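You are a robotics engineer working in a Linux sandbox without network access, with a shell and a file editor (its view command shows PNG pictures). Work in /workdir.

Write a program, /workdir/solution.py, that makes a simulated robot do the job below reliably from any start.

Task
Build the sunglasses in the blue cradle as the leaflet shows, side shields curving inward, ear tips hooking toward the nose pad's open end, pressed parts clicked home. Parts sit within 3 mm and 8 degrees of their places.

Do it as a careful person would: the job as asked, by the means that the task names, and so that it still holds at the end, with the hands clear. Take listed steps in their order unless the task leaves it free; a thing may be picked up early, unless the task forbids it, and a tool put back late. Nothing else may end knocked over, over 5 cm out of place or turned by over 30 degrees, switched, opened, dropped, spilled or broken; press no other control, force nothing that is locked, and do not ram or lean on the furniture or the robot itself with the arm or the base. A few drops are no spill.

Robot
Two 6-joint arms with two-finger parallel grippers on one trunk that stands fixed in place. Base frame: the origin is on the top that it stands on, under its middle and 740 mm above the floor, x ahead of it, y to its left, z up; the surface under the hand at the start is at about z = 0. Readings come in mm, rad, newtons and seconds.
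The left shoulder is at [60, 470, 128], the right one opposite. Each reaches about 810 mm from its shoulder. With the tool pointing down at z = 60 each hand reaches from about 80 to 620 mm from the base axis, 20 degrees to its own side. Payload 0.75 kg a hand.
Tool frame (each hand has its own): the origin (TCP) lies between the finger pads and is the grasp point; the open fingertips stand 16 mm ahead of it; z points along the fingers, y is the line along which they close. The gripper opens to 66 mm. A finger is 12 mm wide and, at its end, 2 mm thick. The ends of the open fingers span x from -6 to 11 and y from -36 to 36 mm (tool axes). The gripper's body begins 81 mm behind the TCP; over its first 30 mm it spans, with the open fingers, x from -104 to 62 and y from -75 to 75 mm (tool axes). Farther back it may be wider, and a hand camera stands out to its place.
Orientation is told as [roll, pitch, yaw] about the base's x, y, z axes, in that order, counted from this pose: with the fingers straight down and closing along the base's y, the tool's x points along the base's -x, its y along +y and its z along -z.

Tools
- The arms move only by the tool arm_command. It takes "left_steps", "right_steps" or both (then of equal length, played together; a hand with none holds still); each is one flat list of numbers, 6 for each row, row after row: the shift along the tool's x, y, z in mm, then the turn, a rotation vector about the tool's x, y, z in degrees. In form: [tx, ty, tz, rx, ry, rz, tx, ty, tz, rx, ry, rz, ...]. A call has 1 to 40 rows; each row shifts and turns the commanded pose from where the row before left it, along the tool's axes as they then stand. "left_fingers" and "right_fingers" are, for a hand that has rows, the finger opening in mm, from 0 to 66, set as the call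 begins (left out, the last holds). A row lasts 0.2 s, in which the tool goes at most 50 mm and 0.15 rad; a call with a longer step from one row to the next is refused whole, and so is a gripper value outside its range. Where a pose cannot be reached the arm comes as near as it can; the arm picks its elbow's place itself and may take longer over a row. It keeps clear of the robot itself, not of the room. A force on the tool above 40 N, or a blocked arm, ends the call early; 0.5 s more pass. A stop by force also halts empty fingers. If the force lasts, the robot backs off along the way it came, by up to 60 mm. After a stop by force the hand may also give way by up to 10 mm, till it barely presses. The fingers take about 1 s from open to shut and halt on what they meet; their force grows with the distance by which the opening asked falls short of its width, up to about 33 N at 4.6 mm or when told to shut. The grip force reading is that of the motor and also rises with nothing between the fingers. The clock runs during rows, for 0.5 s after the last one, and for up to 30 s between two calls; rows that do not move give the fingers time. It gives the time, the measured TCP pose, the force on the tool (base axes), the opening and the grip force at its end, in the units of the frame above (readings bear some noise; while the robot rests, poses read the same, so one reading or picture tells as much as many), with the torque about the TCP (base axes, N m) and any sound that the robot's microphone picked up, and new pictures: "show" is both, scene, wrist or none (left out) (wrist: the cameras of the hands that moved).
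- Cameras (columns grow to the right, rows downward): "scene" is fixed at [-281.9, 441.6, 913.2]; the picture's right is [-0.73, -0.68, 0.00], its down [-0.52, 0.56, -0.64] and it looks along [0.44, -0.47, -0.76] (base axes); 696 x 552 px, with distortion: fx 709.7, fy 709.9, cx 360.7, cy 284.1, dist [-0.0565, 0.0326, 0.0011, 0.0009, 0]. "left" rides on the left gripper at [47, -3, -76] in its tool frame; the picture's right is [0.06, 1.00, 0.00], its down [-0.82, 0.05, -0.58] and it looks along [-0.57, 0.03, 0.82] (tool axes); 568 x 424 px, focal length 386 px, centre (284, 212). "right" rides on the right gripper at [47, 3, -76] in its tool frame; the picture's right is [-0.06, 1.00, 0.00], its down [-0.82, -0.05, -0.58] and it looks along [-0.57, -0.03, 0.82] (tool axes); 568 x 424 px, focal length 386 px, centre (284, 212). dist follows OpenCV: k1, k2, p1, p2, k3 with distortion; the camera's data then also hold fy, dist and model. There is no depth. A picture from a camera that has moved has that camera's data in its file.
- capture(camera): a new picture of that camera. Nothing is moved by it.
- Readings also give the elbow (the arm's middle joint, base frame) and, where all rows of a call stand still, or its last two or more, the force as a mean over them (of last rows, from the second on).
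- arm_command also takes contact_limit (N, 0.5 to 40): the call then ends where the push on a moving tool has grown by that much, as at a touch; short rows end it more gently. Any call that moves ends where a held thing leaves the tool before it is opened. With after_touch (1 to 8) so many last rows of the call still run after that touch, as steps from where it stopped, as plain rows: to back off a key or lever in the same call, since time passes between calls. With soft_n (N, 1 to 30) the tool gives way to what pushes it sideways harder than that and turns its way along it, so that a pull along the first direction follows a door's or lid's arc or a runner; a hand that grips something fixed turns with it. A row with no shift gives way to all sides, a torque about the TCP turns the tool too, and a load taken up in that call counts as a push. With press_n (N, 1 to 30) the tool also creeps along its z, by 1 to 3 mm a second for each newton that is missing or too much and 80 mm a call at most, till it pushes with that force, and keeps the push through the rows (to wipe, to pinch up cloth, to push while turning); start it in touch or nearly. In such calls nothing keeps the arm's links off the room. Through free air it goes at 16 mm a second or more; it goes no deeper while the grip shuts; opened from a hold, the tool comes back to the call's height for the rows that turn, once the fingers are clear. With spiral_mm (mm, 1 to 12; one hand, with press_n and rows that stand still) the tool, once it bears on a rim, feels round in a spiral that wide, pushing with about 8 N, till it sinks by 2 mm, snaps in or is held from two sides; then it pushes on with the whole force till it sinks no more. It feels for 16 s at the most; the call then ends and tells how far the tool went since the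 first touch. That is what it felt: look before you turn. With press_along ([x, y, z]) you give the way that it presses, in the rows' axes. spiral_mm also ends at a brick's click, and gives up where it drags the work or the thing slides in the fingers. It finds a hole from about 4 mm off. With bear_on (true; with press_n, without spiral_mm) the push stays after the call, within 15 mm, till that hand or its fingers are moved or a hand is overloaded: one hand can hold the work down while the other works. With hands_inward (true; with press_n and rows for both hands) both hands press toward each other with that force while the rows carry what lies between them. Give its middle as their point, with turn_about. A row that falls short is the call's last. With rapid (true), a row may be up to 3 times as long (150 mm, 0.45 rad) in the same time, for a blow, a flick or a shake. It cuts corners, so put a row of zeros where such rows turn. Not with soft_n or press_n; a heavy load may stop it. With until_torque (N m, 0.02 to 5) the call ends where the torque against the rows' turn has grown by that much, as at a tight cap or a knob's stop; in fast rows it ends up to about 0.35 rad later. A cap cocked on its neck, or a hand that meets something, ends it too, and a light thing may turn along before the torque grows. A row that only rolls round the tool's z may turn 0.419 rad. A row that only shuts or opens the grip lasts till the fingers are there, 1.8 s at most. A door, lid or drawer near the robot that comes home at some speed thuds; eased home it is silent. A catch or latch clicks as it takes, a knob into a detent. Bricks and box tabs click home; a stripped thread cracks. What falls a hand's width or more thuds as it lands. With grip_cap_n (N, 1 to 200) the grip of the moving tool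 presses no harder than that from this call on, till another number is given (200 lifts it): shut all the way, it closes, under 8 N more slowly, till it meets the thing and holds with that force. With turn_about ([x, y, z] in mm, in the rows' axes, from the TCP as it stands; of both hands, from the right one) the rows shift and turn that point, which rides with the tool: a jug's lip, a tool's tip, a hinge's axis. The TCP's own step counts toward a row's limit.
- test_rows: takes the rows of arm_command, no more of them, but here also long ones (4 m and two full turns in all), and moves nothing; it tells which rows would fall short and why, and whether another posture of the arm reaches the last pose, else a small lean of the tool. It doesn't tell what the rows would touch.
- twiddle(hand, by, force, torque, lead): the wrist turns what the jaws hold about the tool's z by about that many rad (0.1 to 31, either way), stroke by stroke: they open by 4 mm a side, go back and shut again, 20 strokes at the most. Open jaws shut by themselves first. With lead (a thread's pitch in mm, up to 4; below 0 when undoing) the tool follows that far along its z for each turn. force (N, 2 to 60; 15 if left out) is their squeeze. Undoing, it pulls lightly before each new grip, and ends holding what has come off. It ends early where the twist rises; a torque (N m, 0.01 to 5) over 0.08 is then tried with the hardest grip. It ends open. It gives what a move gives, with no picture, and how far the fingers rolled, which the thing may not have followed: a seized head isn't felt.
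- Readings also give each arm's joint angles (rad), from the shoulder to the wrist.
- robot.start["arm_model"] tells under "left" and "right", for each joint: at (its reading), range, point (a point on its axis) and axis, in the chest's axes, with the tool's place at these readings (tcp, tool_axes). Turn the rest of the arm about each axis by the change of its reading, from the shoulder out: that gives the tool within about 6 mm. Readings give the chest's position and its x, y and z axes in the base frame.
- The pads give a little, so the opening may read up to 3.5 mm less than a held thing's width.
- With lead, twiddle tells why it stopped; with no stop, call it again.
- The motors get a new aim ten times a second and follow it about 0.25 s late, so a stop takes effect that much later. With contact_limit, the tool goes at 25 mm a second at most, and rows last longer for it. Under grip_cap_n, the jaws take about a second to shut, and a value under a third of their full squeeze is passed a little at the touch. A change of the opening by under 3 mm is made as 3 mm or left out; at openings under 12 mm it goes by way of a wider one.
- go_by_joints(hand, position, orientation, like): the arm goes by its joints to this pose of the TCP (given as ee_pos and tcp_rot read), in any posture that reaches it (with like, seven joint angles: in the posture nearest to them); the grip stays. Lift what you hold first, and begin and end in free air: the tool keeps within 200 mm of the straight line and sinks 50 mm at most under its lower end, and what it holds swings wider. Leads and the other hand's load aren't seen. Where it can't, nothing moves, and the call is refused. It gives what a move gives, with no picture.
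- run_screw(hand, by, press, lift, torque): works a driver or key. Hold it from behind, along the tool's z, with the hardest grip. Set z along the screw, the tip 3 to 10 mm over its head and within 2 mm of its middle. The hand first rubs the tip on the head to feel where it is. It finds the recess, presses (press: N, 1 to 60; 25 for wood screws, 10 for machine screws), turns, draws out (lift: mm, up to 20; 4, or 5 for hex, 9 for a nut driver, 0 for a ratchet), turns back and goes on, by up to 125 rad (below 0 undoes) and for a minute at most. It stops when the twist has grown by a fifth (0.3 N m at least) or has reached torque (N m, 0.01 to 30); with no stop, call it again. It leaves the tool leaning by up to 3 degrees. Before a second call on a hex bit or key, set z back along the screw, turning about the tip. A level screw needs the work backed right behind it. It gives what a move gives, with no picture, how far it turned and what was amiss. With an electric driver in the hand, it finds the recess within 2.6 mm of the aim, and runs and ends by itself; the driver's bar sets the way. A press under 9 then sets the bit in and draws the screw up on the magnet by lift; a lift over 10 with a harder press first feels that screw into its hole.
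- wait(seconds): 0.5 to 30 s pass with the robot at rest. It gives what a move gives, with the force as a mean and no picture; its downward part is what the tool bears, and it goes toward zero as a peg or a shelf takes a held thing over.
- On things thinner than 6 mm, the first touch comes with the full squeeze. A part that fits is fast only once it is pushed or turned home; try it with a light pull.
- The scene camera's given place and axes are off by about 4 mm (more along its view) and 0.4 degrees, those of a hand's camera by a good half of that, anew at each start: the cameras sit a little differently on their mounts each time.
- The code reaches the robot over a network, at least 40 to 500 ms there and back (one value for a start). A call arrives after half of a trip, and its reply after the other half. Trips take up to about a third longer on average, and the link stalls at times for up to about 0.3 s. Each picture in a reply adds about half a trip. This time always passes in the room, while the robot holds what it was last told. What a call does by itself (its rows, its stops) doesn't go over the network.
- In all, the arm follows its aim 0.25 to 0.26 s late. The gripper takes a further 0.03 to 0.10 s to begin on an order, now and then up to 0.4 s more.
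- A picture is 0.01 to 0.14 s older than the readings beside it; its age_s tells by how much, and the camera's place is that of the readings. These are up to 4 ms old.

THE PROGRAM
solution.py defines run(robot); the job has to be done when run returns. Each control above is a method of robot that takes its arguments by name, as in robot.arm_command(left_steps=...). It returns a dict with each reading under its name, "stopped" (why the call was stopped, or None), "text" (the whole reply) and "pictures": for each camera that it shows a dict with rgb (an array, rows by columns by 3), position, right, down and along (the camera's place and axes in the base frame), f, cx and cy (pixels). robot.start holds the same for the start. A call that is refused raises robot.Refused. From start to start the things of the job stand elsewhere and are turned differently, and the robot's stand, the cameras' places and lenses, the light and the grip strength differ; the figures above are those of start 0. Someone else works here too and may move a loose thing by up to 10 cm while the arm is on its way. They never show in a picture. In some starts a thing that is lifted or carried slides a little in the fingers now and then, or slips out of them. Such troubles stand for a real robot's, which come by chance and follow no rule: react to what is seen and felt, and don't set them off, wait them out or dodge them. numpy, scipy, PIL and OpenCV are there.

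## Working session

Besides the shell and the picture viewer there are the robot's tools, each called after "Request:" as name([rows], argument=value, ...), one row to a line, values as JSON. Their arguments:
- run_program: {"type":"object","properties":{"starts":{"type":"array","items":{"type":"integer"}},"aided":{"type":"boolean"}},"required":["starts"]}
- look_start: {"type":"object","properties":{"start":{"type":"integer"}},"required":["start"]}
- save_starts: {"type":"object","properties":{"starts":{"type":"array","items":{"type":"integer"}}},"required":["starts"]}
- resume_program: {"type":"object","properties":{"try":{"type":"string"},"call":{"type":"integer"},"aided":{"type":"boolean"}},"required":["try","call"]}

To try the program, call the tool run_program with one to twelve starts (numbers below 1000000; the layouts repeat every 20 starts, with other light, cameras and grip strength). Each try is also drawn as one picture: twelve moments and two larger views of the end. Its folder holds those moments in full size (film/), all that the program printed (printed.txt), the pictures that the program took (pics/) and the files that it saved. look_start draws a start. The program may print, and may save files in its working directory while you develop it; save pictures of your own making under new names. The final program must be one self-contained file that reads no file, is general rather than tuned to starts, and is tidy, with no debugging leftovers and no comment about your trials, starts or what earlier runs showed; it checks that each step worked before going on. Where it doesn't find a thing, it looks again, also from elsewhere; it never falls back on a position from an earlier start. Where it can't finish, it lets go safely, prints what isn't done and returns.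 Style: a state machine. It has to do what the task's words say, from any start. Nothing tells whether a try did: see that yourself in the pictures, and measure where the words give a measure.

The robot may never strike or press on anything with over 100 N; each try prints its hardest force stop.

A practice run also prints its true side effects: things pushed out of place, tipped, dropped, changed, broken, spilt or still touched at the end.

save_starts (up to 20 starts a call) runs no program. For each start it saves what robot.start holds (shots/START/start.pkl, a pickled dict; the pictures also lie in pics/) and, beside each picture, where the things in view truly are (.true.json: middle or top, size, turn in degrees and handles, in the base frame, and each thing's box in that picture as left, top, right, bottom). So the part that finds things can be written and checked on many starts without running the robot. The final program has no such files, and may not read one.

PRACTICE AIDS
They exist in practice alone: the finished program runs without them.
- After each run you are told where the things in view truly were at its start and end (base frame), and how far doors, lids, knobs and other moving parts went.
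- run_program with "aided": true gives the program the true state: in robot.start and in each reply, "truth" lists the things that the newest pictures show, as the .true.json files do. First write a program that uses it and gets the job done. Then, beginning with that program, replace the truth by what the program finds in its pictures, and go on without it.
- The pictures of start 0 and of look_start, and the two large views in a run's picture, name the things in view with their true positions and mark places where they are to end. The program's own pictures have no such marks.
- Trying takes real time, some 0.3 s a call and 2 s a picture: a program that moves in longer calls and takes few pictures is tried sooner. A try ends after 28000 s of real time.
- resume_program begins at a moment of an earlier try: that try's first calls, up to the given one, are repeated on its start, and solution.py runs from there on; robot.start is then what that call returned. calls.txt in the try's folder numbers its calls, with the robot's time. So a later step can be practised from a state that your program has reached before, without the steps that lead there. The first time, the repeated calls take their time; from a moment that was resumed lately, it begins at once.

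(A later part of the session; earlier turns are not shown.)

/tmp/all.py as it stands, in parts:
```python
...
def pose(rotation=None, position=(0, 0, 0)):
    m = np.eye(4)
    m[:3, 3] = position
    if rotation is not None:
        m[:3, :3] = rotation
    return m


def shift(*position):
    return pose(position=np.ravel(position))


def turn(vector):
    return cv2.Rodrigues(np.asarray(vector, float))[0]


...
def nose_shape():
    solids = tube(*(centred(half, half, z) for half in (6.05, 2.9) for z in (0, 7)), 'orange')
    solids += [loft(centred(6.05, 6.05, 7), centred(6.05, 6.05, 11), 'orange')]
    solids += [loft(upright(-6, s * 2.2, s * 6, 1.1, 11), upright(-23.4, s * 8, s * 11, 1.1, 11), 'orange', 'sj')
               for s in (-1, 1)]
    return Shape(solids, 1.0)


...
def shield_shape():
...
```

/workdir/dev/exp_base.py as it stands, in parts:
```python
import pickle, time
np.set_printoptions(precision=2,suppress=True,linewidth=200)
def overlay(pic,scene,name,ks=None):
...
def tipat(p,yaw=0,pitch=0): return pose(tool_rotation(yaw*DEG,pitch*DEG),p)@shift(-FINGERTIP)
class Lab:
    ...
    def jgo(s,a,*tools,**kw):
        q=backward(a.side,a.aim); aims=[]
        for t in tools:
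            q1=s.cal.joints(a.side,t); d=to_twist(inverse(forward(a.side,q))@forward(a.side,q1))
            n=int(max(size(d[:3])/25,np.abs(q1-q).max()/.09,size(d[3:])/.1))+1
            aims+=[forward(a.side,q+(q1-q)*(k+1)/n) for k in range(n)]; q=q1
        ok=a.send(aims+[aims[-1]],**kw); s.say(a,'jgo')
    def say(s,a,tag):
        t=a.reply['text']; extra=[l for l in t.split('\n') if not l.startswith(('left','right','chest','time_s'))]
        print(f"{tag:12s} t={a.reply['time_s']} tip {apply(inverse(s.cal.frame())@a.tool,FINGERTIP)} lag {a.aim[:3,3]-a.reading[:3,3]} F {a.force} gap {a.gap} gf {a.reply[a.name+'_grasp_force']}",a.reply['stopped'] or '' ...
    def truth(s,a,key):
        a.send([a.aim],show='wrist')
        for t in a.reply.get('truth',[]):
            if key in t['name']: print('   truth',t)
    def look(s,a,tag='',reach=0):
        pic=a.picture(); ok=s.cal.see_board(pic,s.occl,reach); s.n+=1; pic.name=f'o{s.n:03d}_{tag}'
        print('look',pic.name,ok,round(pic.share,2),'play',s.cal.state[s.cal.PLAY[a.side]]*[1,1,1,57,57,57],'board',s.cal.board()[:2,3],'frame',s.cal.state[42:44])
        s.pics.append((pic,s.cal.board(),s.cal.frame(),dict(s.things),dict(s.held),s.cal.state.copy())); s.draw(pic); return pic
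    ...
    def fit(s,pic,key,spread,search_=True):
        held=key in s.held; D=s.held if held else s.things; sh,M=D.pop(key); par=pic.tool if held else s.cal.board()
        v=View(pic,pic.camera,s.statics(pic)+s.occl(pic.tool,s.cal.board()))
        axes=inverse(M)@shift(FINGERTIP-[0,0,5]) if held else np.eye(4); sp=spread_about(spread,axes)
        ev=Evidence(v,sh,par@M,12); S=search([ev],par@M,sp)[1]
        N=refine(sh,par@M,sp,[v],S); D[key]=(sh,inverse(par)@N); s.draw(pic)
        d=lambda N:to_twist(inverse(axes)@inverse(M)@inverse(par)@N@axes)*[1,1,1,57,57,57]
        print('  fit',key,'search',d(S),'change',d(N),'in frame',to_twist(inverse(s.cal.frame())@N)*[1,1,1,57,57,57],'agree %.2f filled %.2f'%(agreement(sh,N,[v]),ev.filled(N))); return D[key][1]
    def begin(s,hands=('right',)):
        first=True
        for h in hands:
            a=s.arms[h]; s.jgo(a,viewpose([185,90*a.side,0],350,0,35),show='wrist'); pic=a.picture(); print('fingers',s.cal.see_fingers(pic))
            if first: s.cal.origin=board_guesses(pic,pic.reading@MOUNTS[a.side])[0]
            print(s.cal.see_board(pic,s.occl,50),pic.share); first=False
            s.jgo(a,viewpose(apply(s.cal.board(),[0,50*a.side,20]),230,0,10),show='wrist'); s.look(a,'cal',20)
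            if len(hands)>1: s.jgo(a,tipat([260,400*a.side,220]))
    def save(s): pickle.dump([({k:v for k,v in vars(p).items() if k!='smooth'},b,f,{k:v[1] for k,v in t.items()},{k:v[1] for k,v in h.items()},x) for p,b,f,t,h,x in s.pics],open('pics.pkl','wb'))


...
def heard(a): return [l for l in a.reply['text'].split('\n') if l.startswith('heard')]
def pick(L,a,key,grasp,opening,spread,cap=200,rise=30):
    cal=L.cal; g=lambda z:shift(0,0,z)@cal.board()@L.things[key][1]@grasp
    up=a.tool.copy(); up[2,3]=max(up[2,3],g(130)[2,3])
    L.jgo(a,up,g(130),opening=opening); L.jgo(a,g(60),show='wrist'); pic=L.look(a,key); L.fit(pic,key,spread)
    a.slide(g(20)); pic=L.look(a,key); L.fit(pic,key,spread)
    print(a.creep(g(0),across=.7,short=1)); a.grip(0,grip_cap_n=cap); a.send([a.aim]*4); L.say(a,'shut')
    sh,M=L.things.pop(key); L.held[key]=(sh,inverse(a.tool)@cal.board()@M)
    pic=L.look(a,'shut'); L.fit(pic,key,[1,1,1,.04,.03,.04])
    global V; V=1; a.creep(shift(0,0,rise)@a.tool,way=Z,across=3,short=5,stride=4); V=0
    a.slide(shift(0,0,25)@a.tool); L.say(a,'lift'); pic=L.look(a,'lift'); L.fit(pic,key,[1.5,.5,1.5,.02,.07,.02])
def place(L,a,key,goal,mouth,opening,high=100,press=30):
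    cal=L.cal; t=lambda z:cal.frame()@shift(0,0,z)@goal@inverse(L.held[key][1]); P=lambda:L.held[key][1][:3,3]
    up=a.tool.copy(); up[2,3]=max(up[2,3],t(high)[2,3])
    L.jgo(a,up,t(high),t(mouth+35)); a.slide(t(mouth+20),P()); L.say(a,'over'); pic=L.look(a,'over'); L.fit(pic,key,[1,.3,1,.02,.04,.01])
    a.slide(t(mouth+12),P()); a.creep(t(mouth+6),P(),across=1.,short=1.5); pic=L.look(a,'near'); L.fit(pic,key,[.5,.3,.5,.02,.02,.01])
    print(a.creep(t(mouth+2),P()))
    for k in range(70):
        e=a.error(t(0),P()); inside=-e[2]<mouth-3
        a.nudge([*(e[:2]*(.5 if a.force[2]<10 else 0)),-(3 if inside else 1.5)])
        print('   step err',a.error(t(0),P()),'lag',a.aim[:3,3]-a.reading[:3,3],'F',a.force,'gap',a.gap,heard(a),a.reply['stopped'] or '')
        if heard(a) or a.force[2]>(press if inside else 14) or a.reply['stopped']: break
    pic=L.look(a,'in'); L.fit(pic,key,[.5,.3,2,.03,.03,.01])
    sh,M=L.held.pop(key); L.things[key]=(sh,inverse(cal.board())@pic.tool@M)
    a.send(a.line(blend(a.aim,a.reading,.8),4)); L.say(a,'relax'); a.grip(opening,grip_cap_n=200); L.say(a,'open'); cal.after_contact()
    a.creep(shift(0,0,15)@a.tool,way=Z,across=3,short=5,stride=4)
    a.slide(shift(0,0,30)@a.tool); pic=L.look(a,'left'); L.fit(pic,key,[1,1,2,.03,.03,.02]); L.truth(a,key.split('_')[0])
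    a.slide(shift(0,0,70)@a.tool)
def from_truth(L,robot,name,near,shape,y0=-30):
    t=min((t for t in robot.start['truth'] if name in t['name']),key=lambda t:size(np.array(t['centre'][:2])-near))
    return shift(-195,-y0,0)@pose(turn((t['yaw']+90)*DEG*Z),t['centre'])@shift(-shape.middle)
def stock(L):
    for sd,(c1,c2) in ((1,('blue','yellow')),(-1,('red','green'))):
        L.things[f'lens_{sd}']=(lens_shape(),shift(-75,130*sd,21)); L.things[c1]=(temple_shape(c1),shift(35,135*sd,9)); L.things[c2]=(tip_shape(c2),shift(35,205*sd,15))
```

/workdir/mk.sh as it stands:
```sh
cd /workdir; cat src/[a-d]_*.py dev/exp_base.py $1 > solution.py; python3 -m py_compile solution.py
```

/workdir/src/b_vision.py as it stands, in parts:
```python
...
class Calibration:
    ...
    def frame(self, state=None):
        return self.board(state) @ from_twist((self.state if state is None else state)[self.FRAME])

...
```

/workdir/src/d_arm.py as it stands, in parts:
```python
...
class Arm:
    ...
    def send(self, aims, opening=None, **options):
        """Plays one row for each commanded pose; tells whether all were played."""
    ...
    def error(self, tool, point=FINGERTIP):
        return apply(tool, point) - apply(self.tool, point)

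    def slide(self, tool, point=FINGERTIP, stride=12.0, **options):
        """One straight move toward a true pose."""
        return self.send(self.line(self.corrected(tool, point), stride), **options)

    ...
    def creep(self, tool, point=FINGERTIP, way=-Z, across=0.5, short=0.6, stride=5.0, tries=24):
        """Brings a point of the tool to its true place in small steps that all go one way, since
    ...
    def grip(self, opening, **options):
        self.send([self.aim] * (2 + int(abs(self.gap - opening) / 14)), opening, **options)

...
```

View /tmp/m.jpg

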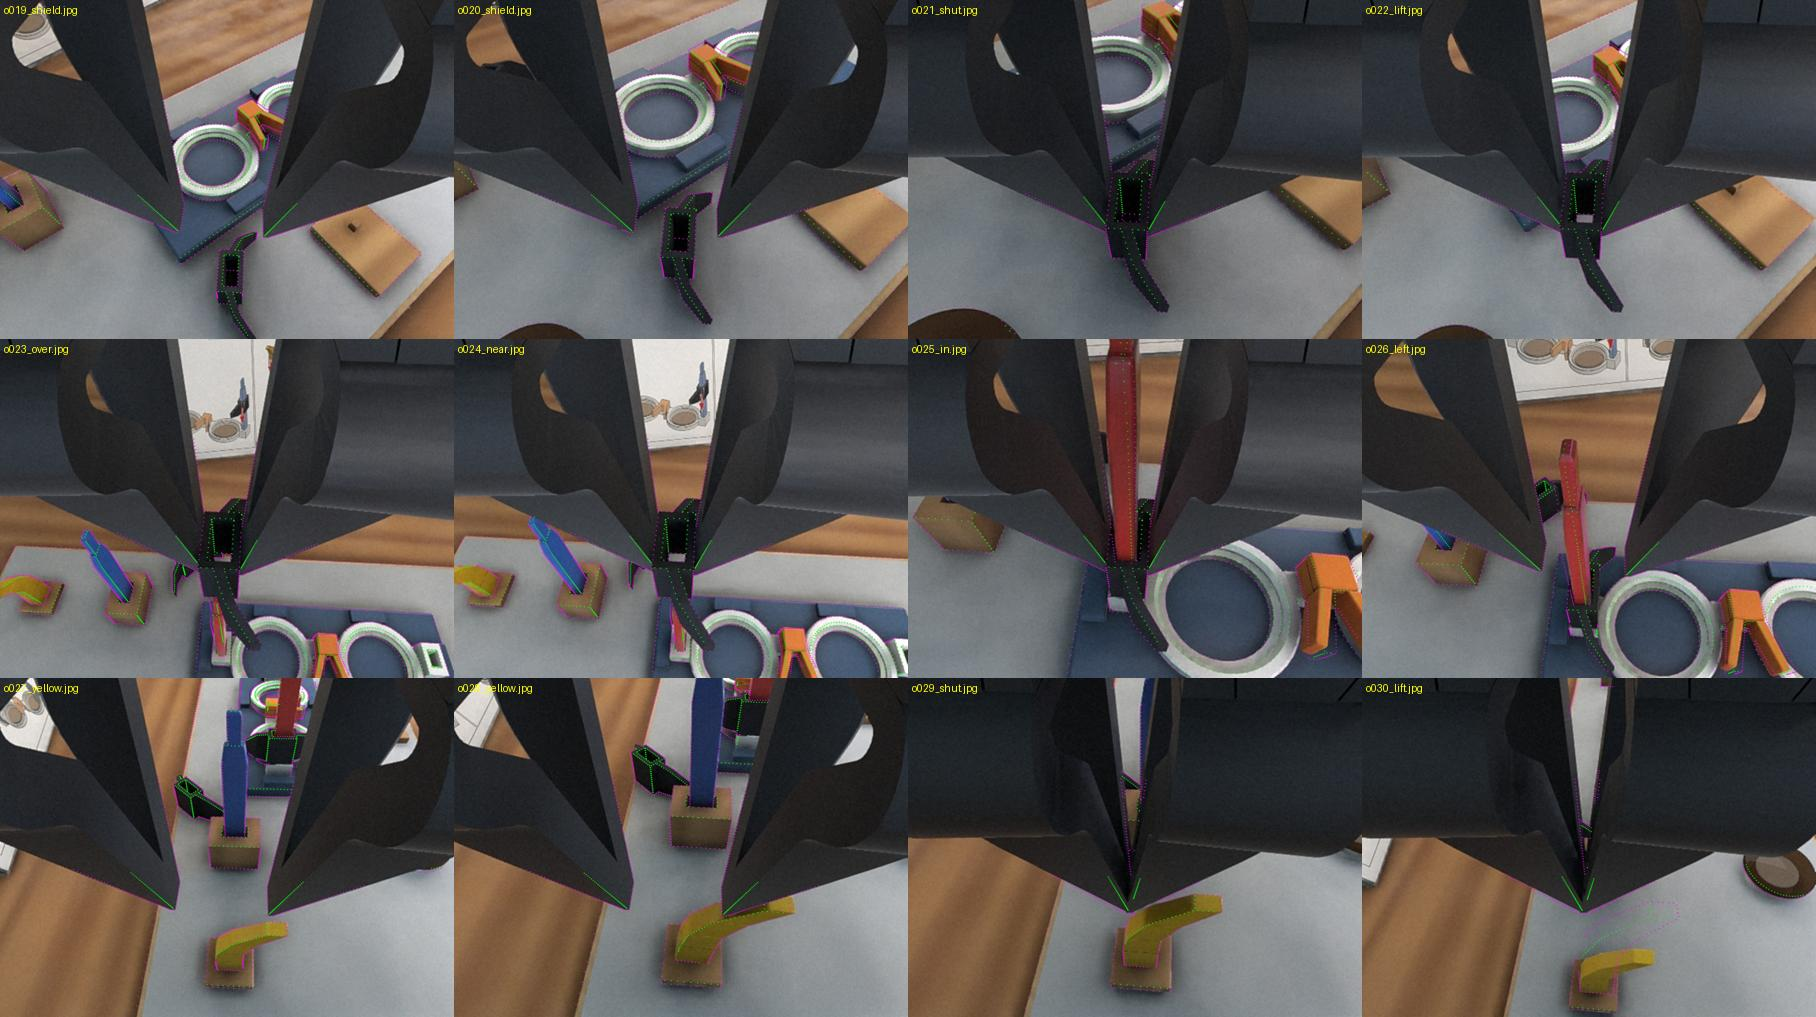

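```bash
cd /workdir; python3 - <<'E'
p='dev/exp_base.py'; s=open(p).read()
s=s.replace("np.set_printoptions(","""import builtins,re
_log=open('log.txt','w',buffering=1)
def print(*a,**k): builtins.print(re.sub(r'\\[ ','[',re.sub(' +',' ',' '.join(map(str,a)))),file=_log,**k)
np.set_printoptions(""",1)
s=s.replace("'play',s.cal.state[s.cal.PLAY[a.side]]*[1,1,1,57,57,57],","")
s=s.replace("ok=a.send(aims+[aims[-1]],**kw); s.say(a,'jgo')","ok=a.send(aims+[aims[-1]],**kw)")
s=s.replace("global V; V=1; a.creep","global V; V=0; a.creep")
s=s.replace("def place(L,a,key,goal,mouth,opening,high=100,press=30):","def place(L,a,key,goal,mouth,opening,high=100,press=30,then=None):")
s=s.replace("        print('   step err'","        if -e[2]<20: print('   step err'")
s=s.replace("    pic=L.look(a,'in')","    if then: then(a,lambda:a.error(t(0),P()))\n    pic=L.look(a,'in')")
s+='''
def rep(a,tag,err): print('  ',tag,'t',a.reply['time_s'],'err',err(),'lag',a.aim[:3,3]-a.reading[:3,3],'F',a.force,'gap',a.gap,[l for l in a.reply['text'].split('\\n') if not l.startswith(('left','right','chest','time_s'))],a.reply['stopped'] or '')
def pressn(forces,rows=6,**kw):
    def go(a,err):
        for n in forces:
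            a.send([a.aim]*rows,press_n=n,press_along=list(a.aim[:3,:3].T@-Z),**kw); rep(a,f'press_n {n}',err)
            if heard(a): break
        a.send([a.aim]*2); rep(a,'after',err); a.aim=a.reading
    return go
'''
open(p,'w').write(s)
E
cat > dev/e8.py <<'E'
def run(robot):
    L=Lab(robot); stock(L); L.begin(('right','left')); a=L.arms['right']; b=L.arms['left']; cal=L.cal
    sh=shield_shape(); L.things['shield']=(sh,from_truth(L,robot,'shield',[132,35],sh)); L.things['shield_b']=(sh,from_truth(L,robot,'shield',[260,64],sh))
    sh=nose_shape(); L.things['nose']=(sh,from_truth(L,robot,'nose',[132,35],sh))
    pick(L,b,'nose',tipat([0,0,4]),26,[2,2,.3,.02,.02,.1],8,10); place(L,b,'nose',shift(7.5,0,23.3),6.4,22,110,11)
    t=lambda z:cal.frame()@tipat([7.5,0,z]); b.grip(0); L.jgo(b,t(70)); b.slide(t(50)); L.look(b,'topress'); b.creep(t(38),across=.7)
    pressn([10,16,22,26,30,30])(b,lambda:b.error(t(34.3))); b.slide(shift(0,0,50)@b.tool,opening=40); pic=L.look(b,'pressed'); L.fit(pic,'nose',[1,1,2,.03,.03,.05]); L.truth(b,'nose')
    L.jgo(b,shift(0,0,100)@b.tool,tipat([260,400,220]))
    pick(L,a,'red',tipat([0,0,34],90,-10),28,[2,2,.2,.04,.04,.1]); place(L,a,'red',shift(4,66,20),10,28,60,8,pressn([10,14,18,22,26,30])); L.jgo(a,tipat([260,-400,220]))
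    pick(L,b,'shield',tipat([0,0,10],180),26,[2,2,.2,.01,.01,.1],200,10); place(L,b,'shield',shift(4,66,30)@pose(turn(np.pi*Z)),91,26,130,9,pressn([10,20,30]))
    pick(L,b,'yellow',tipat([0,0,8],180),28,[1,1,.2,.02,.02,.05],200,16); place(L,b,'yellow',shift(4,66,106),15,28,60,9,pressn([8,12,16,20,25,30]))
    L.save()
E
sh mk.sh dev/e8.py
```

```text
(no output)
```

Request:
run_program(starts=[0], aided=true)

```text
start 0: the program ran to its end; ended at 414 s after 307 calls; force stops 0; side effects: none; picture: runs/019_start0/film.png
truly, at the start (base frame, mm): black side shield middle [132.0, 35.0, 20.0], turned 50.0 degrees; black side shield middle [261.0, 64.0, 20.0], turned 47.0 degrees; brown lens middle [120.0, 100.0, 23.0], turned -90.0 degrees; red temple arm middle [230.0, -163.0, 59.0], turned -90.0 degrees; yellow ear tip middle [222.0, 175.0, 39.0], turned -90.0 degrees; brown lens middle [120.0, -160.0, 23.0], turned -90.0 degrees; blue temple arm middle [230.0, 107.0, 59.0], turned -90.0 degrees; green ear tip middle [222.0, -235.0, 39.0], turned -90.0 degrees; orange nose pad middle [265.0, 193.0, 14.0], turned -91.0 degrees; white frame front middle [195.0, -30.0, 24.0], turned -90.0 degrees; sunglasses board middle [175.0, -30.0, 17.0], turned -90.0 degrees; sunglasses leaflet middle [514.0, -69.0, 133.0], turned -79.0 degrees
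truly, at the end (base frame, mm): black side shield middle [201.0, 32.0, 42.0], turned 87.0 degrees; black side shield middle [259.0, 65.0, 20.0], turned 47.0 degrees; brown lens middle [118.0, 101.0, 23.0], turned -90.0 degrees; red temple arm middle [203.0, 37.0, 71.0], turned -93.0 degrees; yellow ear tip middle [175.0, 7.0, 30.0], turned -170.0 degrees; brown lens middle [120.0, -159.0, 23.0], turned -90.0 degrees; blue temple arm middle [228.0, 108.0, 59.0], turned -90.0 degrees; green ear tip middle [222.0, -233.0, 39.0], turned -90.0 degrees; orange nose pad middle [191.0, -30.0, 33.0], turned -94.0 degrees; white frame front middle [192.0, -30.0, 27.0], turned -94.0 degrees; sunglasses board middle [174.0, -29.0, 17.0], turned -90.0 degrees; sunglasses leaflet middle [514.0, -69.0, 133.0], turned -79.0 degrees
```

```bash
cd /workdir; grep -v '^look\|^True\|^over\|^lift\|^shut' runs/019_start0/log.txt | sed 's/search \[[^]]*\] //' | cut -c1-260
```

```text
fingers True
fingers True
 fit nose change [0.28 1.32 -0.03 -0.06 0.03 2.79] in frame [78.88 224.14 8.41 -0.06 0.03 1.77] agree 0.12 filled 0.99
 fit nose change [0.66 -0.59 -0.14 0.07 -1.52 -3.06] in frame [79.55 223.57 8.27 0.03 -1.49 -1.28] agree 0.26 filled 0.99
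 fit nose change [0.4 -1.09 1.15 3.27 0.15 2.88] in frame [79.46 222.26 7.2 -3.24 -1.48 -4.14] agree 0.38 filled 0.86
 fit nose change [0.58 -0.31 -0.28 2.6 -7.74 1.08] in frame [79.9 219.22 38.05 -3.95 -8.18 -5.49] agree 0.27 filled 0.90
 fit nose change [-0.33 0.13 0.32 0.85 -3.34 -0.12] in frame [8.64 -2.31 51.04 -0.68 -4.2 -0.07] agree 0.37 filled 0.91
 fit nose change [0.01 0.62 -0.49 1.28 -1.83 -0.99] in frame [8.39 -0.27 37.45 -0.23 -2.14 0.9 ] agree 0.61 filled 0.98
 step err [-0.09 0.14 -5.23] lag [-4.85 -0.14 3.55] F [1.2 -4.5 3.1] gap 12.1 [] 
 step err [-0.58 0.49 -3.31] lag [-5.39 0.23 3.95] F [5.2 -12.3 3.5] gap 12.1 [] 
 step err [-0.47 0.51 -2.1 ] lag [-5.58 0.47 2.15] F [7.3 -18.3 8.5] gap 12.1 [] 
 step err [-0.47 0.64 -1.89] lag [-5.82 0.83 -0.65] F [5.5 -15.6 9.4] gap 12.1 [] 
 step err [-0.25 0.55 -0.95] lag [-5.85 0.95 -2.75] F [6.7 -16.1 12.9] gap 12.1 [] 
 fit nose change [0.62 0.1 -1.49 0.59 0.9 -1.13] in frame [8.09 -1.4 25.46 -1.23 -1.55 2.69] agree 0.52 filled 0.98
relax t=69.7 tip [6.84 0.11 28.43] lag [-1.07 0.09 -1.39] F [-5.8 15.1 4.8] gap 12.1 gf 11.7 
open t=71.1 tip [7.06 0.59 26.45] lag [-1.27 -0.31 0.61] F [-2. 5.9 4. ] gap 21.8 gf 0.1 
 fit nose change [-0.78 1.19 0.91 -0.28 1.1 -3.77] in frame [7.54 -0.45 26.3 -1.49 -0.5 -1.12] agree 0.80 filled 1.00
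 truth {'name': 'orange nose pad', 'centre': [193.0, -29.0, 31.0], 'size': [22.0, 30.0, 11.0], 'yaw': -91.0, 'tilt': 0, 'foot_top_z': [25.0, 36.0]}
 press_n 10 t 101.3 err [-0.09 1.77 -1.77] lag [-2.97 1.78 8.29] F [2.3 -8.1 14.4] gap 0.0 [] 
 press_n 16 t 103.2 err [0.09 1.49 -1.26] lag [-2.77 1.48 8.79] F [-0.1 -1.9 18.7] gap 0.0 ['heard: snap'] 
 after t 104.4 err [-0.01 1.49 -1.26] lag [-2.87 1.48 8.79] F [-0.1 -1.2 18.2] gap 0.0 [] 
 fit nose change [-0.45 0.25 -1.7 0.51 0.68 0.3 ] in frame [7.15 -0.1 24.49 -0.98 0.18 -0.75] agree 0.72 filled 1.00
 truth {'name': 'orange nose pad', 'centre': [193.0, -29.0, 30.0], 'size': [22.0, 30.0, 11.0], 'yaw': -91.0, 'tilt': 0, 'foot_top_z': [24.0, 35.0]}
 fit red change [0.26 1.32 -0.05 -0.7 -0.32 -0.04] in frame [34.82 -134.62 8.73 -0.7 -0.32 -0.22] agree 0.82 filled 1.00
 fit red change [-0.09 0.33 0.02 0.05 0.11 -2.89] in frame [34.82 -134.28 8.75 -0.64 -0.23 -3.08] agree 0.92 filled 1.00
 fit red change [0.86 -0.23 -0.46 -0.37 1.48 1.4 ] in frame [34.84 -136.29 8.89 -2.08 0.25 -4.32] agree 0.66 filled 1.00
 fit red change [-0.44 -0.09 -0.27 0.73 -0.98 -0.04] in frame [33.15 -135.08 61.27 -1.82 0.38 -3.72] agree 0.72 filled 1.00
 fit red change [0.18 0.03 -0.15 -0.05 0.06 -0.17] in frame [1.52 64.51 49.68 0.11 0.01 0.24] agree 0.73 filled 1.00
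 fit red change [0.11 0.01 0.03 -0.02 0.24 -0.11] in frame [3.81 65.63 33.8 -0.28 0.03 0.27] agree 0.62 filled 1.00
 step err [0.62 0.22 -12.1 ] lag [-1.13 1.31 -5.25] F [-1.1 -2. 2.4] gap 10.9 [] 
 step err [0.29 -0.91 -11.58] lag [-1.02 0.42 -6.25] F [0.2 0.2 4.1] gap 10.9 [] 
 step err [0.4 -0.91 -10.1 ] lag [-0.78 0.07 -6.25] F [0.9 1.8 4.7] gap 10.9 [] 
 step err [0.38 -0.92 -9.01] lag [-0.58 -0.39 -6.65] F [0.1 0.9 4.5] gap 10.9 [] 
 step err [0.45 -0.41 -7.41] lag [-0.29 -0.35 -6.55] F [-0.1 2.4 4. ] gap 10.9 [] 
 step err [0.54 0.39 -5.99] lag [0.04 0.15 -6.65] F [0.8 3.3 4.1] gap 10.9 [] 
 step err [0.56 0.2 -2.9 ] lag [0.41 0.24 -6.55] F [0.2 1.3 4.7] gap 10.9 [] 
 step err [0.23 -0.43 -2.09] lag [0.49 -0.16 -8.75] F [-0.3 1.3 6.3] gap 10.9 [] 
 step err [0.1 -1.03 -1.7 ] lag [0.5 -0.87 -11.35] F [1.9 4.8 10.6] gap 10.9 [] 
 press_n 10 t 172.3 err [-0.08 -2.84 -1.11] lag [0.5 -2.27 -10.75] F [1.2 4.9 14.4] gap 10.9 [] 
 press_n 14 t 174.3 err [-0.05 -3.99 -0.64] lag [0.6 -3.07 -10.25] F [-0.3 0.3 16.2] gap 10.9 [] 
 press_n 18 t 176.2 err [-0.01 -6.23 0.56] lag [0.9 -4.87 -9.05] F [-1. -2.3 19.1] gap 10.9 ['heard: snap'] 
 after t 177.4 err [-0.03 -6.43 0.55] lag [0.9 -4.97 -9.05] F [-0.2 -1.6 18.6] gap 10.9 [] 
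 fit red change [0.39 0.03 -0.77 -0.07 7.88 0.07] in frame [4.24 66.47 19.9 -6.11 -1.09 -0.52] agree 0.72 filled 1.00
relax t=179.7 tip [3.5 71.29 52.26] lag [0. 0. 0.] F [-1.5 -2.2 18.9] gap 10.9 gf 33.4 
open t=181.3 tip [2.77 66.27 36.37] lag [0.5 4.6 15.9] F [0. 1.1 5.2] gap 27.7 gf 0.0 
 fit red change [-0.25 -1.25 -0.82 5.4 1.29 -0.33] in frame [4.11 65.35 19.22 -0.7 0.16 -0.79] agree 0.91 filled 1.00
 truth {'name': 'red temple arm', 'centre': [199.0, 36.0, 71.0], 'size': [5.0, 12.0, 101.0], 'yaw': -89.0, 'tilt': 0, 'foot_top_z': [20.0, 121.0]}
 fit shield change [0.49 -0.55 -0.06 0.33 0.31 -0.43] in frame [-61.06 67.69 8.71 -0.23 0.54 139.02] agree 0.96 filled 1.00
 fit shield change [0.15 0.11 -0.08 -0.13 -0.01 0.05] in frame [-61.14 67.8 8.62 -0.27 0.37 139.01] agree 0.95 filled 1.00
 fit shield change [0.45 0.77 0.12 0.96 1.04 0.06] in frame [-61.07 68.67 8.75 1.38 0.99 138.93] agree 0.75 filled 1.00
 fit shield change [-0.11 0.06 0.34 -0.28 -0.96 -0.28] in frame [-60.77 69.15 39.33 0.91 0.1 139.14] agree 0.82 filled 1.00
 fit shield change [0.03 -0.06 0.01 -0.49 -0.07 0.12] in frame [2.76 65.28 141.98 -0.11 -1.58 178.93] agree 0.76 filled 0.98
 fit shield change [0.03 0.01 0.01 -0.08 -0.1 -0.12] in frame [4.39 65.64 124.85 -0.04 0.67 -178.46] agree 0.76 filled 0.99
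 step err [0.33 -0.01 -16.03] lag [-0.5 -0.34 10.21] F [0.2 -1. 5.5] gap 10.1 [] 
 step err [0.33 0.4 -13.22] lag [-0.34 0.06 10.01] F [0.9 -2.3 4.4] gap 10.1 [] 
 step err [0.51 -0.34 -9.43] lag [0.03 -0.44 10.81] F [1.2 -2.7 4.6] gap 10.1 [] 
 step err [0.46 -0.3 -6.86] lag [0.18 -0.51 10.41] F [0.8 -1. 5.1] gap 10.1 [] 
 step err [0.17 0.21 -3.26] lag [0.11 -0.15 11.01] F [0.7 -2.4 4.8] gap 10.1 [] 
 step err [0.48 0.09 -0.87] lag [0.5 -0.15 10.41] F [0.9 -3.2 4.6] gap 10.1 [] 
 step err [0.38 0.07 0.83] lag [0.63 -0.11 9.11] F [1.3 -2.1 7.4] gap 10.1 [] 
 step err [0.23 1.25 0.87] lag [0.73 1.03 6.11] F [1.4 -4.3 12.2] gap 10.1 [] 
 press_n 10 t 282.2 err [0.23 1.59 0.89] lag [0.73 1.33 6.11] F [2. -6.2 14.8] gap 10.1 [] 
 press_n 20 t 284.2 err [0.08 1.92 1.04] lag [0.63 1.53 6.21] F [-1.1 3.1 23.4] gap 10.1 [] 
 press_n 30 t 286.1 err [-0.63 2.47 2.8 ] lag [-0.07 1.93 7.91] F [-1.9 6.2 33.9] gap 10.1 [] 
 after t 287.3 err [-0.77 2.5 2.92] lag [-0.17 1.93 8.01] F [-1.7 6.9 32.3] gap 10.1 [] 
 fit shield change [0.34 0.03 -2.08 -0.98 0.65 -0.03] in frame [4.84 65.5 29.08 0.31 -1.27 -177.95] agree 0.70 filled 0.93
relax t=289.7 tip [4.38 65.37 30.51] lag [0. 0.02 0.02] F [-2.4 7.4 31.1] gap 10.1 gf 33.0 
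open t=292.1 tip [4.58 65.77 30.71] lag [-0.2 -0.38 -0.18] F [-0.8 -1. 0.8] gap 26.1 gf 0.0 
 fit shield change [-1.52 -0.82 0.58 1.13 -3.05 -0.64] in frame [5.49 66.03 29.65 -4.42 -3.1 -178.07] agree 0.76 filled 0.97
 truth {'name': 'black side shield', 'centre': [203.0, 32.0, 42.0], 'size': [18.0, 49.0, 22.0], 'yaw': 89.0, 'tilt': 4, 'foot_top_z': [29.0, 55.0]}
 truth {'name': 'black side shield', 'centre': [261.0, 63.0, 20.0], 'size': [18.0, 49.0, 22.0], 'yaw': 46.0, 'tilt': 0, 'foot_top_z': [9.0, 31.0]}
 fit yellow change [0.08 0.04 -0.03 0.48 0.39 -0.67] in frame [30.25 205.85 14.73 0.48 0.39 0.49] agree 0.79 filled 1.00
 fit yellow change [0.01 0.12 0.18 0.09 -0.11 0.09] in frame [30.26 205.97 14.91 0.57 0.28 0.58] agree 0.97 filled 1.00
 fit yellow change [-0.47 0.04 -0.89 0.77 -0.63 0.34] in frame [30.15 206.31 15.89 1.37 0.83 0.16] agree 0.92 filled 1.00
 fit yellow change [-0.12 -0.01 -0.09 0.03 0.42 -0.26] in frame [33.05 203.02 53.83 2.25 0.94 0.11] agree 0.90 filled 1.00
 fit yellow change [0.25 0.02 -0.15 -0.04 0.08 -0.29] in frame [6.89 63.13 130.46 0.86 0.74 1.08] agree 0.67 filled 1.00
 fit yellow change [0.04 -0. -0.05 -0.01 -0.25 -0.13] in frame [3.23 66.4 127.37 -0.41 0.26 0.22] agree 0.65 filled 1.00
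 step err [0.02 -0.36 -16.75] lag [-1.11 -2.07 26. ] F [-1.5 2.9 -0.8] gap 8.2 [] 
 step err [0.01 -0.26 -16.85] lag [-1.1 -2.15 24.4 ] F [-1.4 6.4 -0.7] gap 8.2 [] 
 step err [0.11 0.18 -16.83] lag [-1. -1.88 22.9 ] F [-0.2 4.2 -0.5] gap 8.2 [] 
 step err [-0.21 1.61 -16.69] lag [-1.24 -0.49 21.5 ] F [0.3 -3. 2.8] gap 8.2 [] 
 step err [-0.36 2.13 -16.59] lag [-1.45 0.82 20.1 ] F [1.4 -4.4 4.6] gap 8.2 [] 
 step err [-0.25 1.37 -14.7 ] lag [-1.53 1.18 20.5 ] F [3. -9.4 7.1] gap 8.2 [] 
 step err [0.66 0.96 -14.38] lag [-0.75 1.37 19.3 ] F [3.9 -13. 9.7] gap 8.2 [] 
 step err [0.72 0.99 -14.25] lag [-0.32 1.74 17.9 ] F [3.3 -12. 11.7] gap 8.2 [] 
 step err [0.62 1.12 -14.24] lag [-0.42 1.84 16.4 ] F [2.6 -11.1 11.8] gap 8.2 [] 
 step err [0.38 1.58 -14.03] lag [-0.62 2.24 15.1 ] F [3.8 -8.9 14.4] gap 8.2 [] 
 press_n 8 t 387.2 err [0.49 1.6 -12.22] lag [-0.52 2.24 16.9 ] F [1.4 -7.3 14. ] gap 8.2 [] 
 press_n 12 t 389.2 err [-0.25 2.35 -12.18] lag [-1.22 2.84 16.9 ] F [2.7 -8.3 17.2] gap 8.2 [] 
 press_n 16 t 391.2 err [-0.76 2.84 -12.14] lag [-1.62 3.14 16.9 ] F [1.1 -7.5 21.1] gap 8.2 [] 
 press_n 20 t 393.1 err [-1.85 4.13 -12.09] lag [-2.62 4.24 16.9 ] F [2.4 -6.3 25.8] gap 8.2 [] 
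 press_n 25 t 395.1 err [-2.39 5.32 -12.15] lag [-3.12 5.24 16.8 ] F [2.4 -8. 32.6] gap 8.2 [] 
 press_n 30 t 397.0 err [-3.2 6.52 -11.91] lag [-3.82 6.24 17. ] F [1.7 -7.2 37.2] gap 8.2 [] 
 after t 398.2 err [-3.3 6.52 -11.91] lag [-3.92 6.24 17. ] F [2.5 -5.8 36.1] gap 8.2 [] 
 fit yellow change [-0.02 -0.11 -0.21 0.17 -1.35 0.22] in frame [7.16 59.62 118.29 -5.06 -0.18 -0.23] agree 0.71 filled 0.99
relax t=400.7 tip [6.35 59.8 120.3 ] lag [0.1 0. 0. ] F [1.1 -3.6 34.5] gap 8.2 gf 33.3 
open t=402.3 tip [1.47 67.55 93.75] lag [4.5 -6.6 26.9] F [-1. -1.3 5.4] gap 28.1 gf 0.0 
 fit yellow change [-0.39 0.35 0.58 -0.35 -0.03 0.08] in frame [6.02 61.84 118.83 -5.41 -0.3 2.01] agree 0.05 filled 0.00
 truth {'name': 'yellow ear tip', 'centre': [175.0, 7.0, 30.0], 'size': [9.0, 30.0, 48.0], 'yaw': -170.0, 'tilt': 76, 'foot_top_z': [17.0, 43.0]}
```

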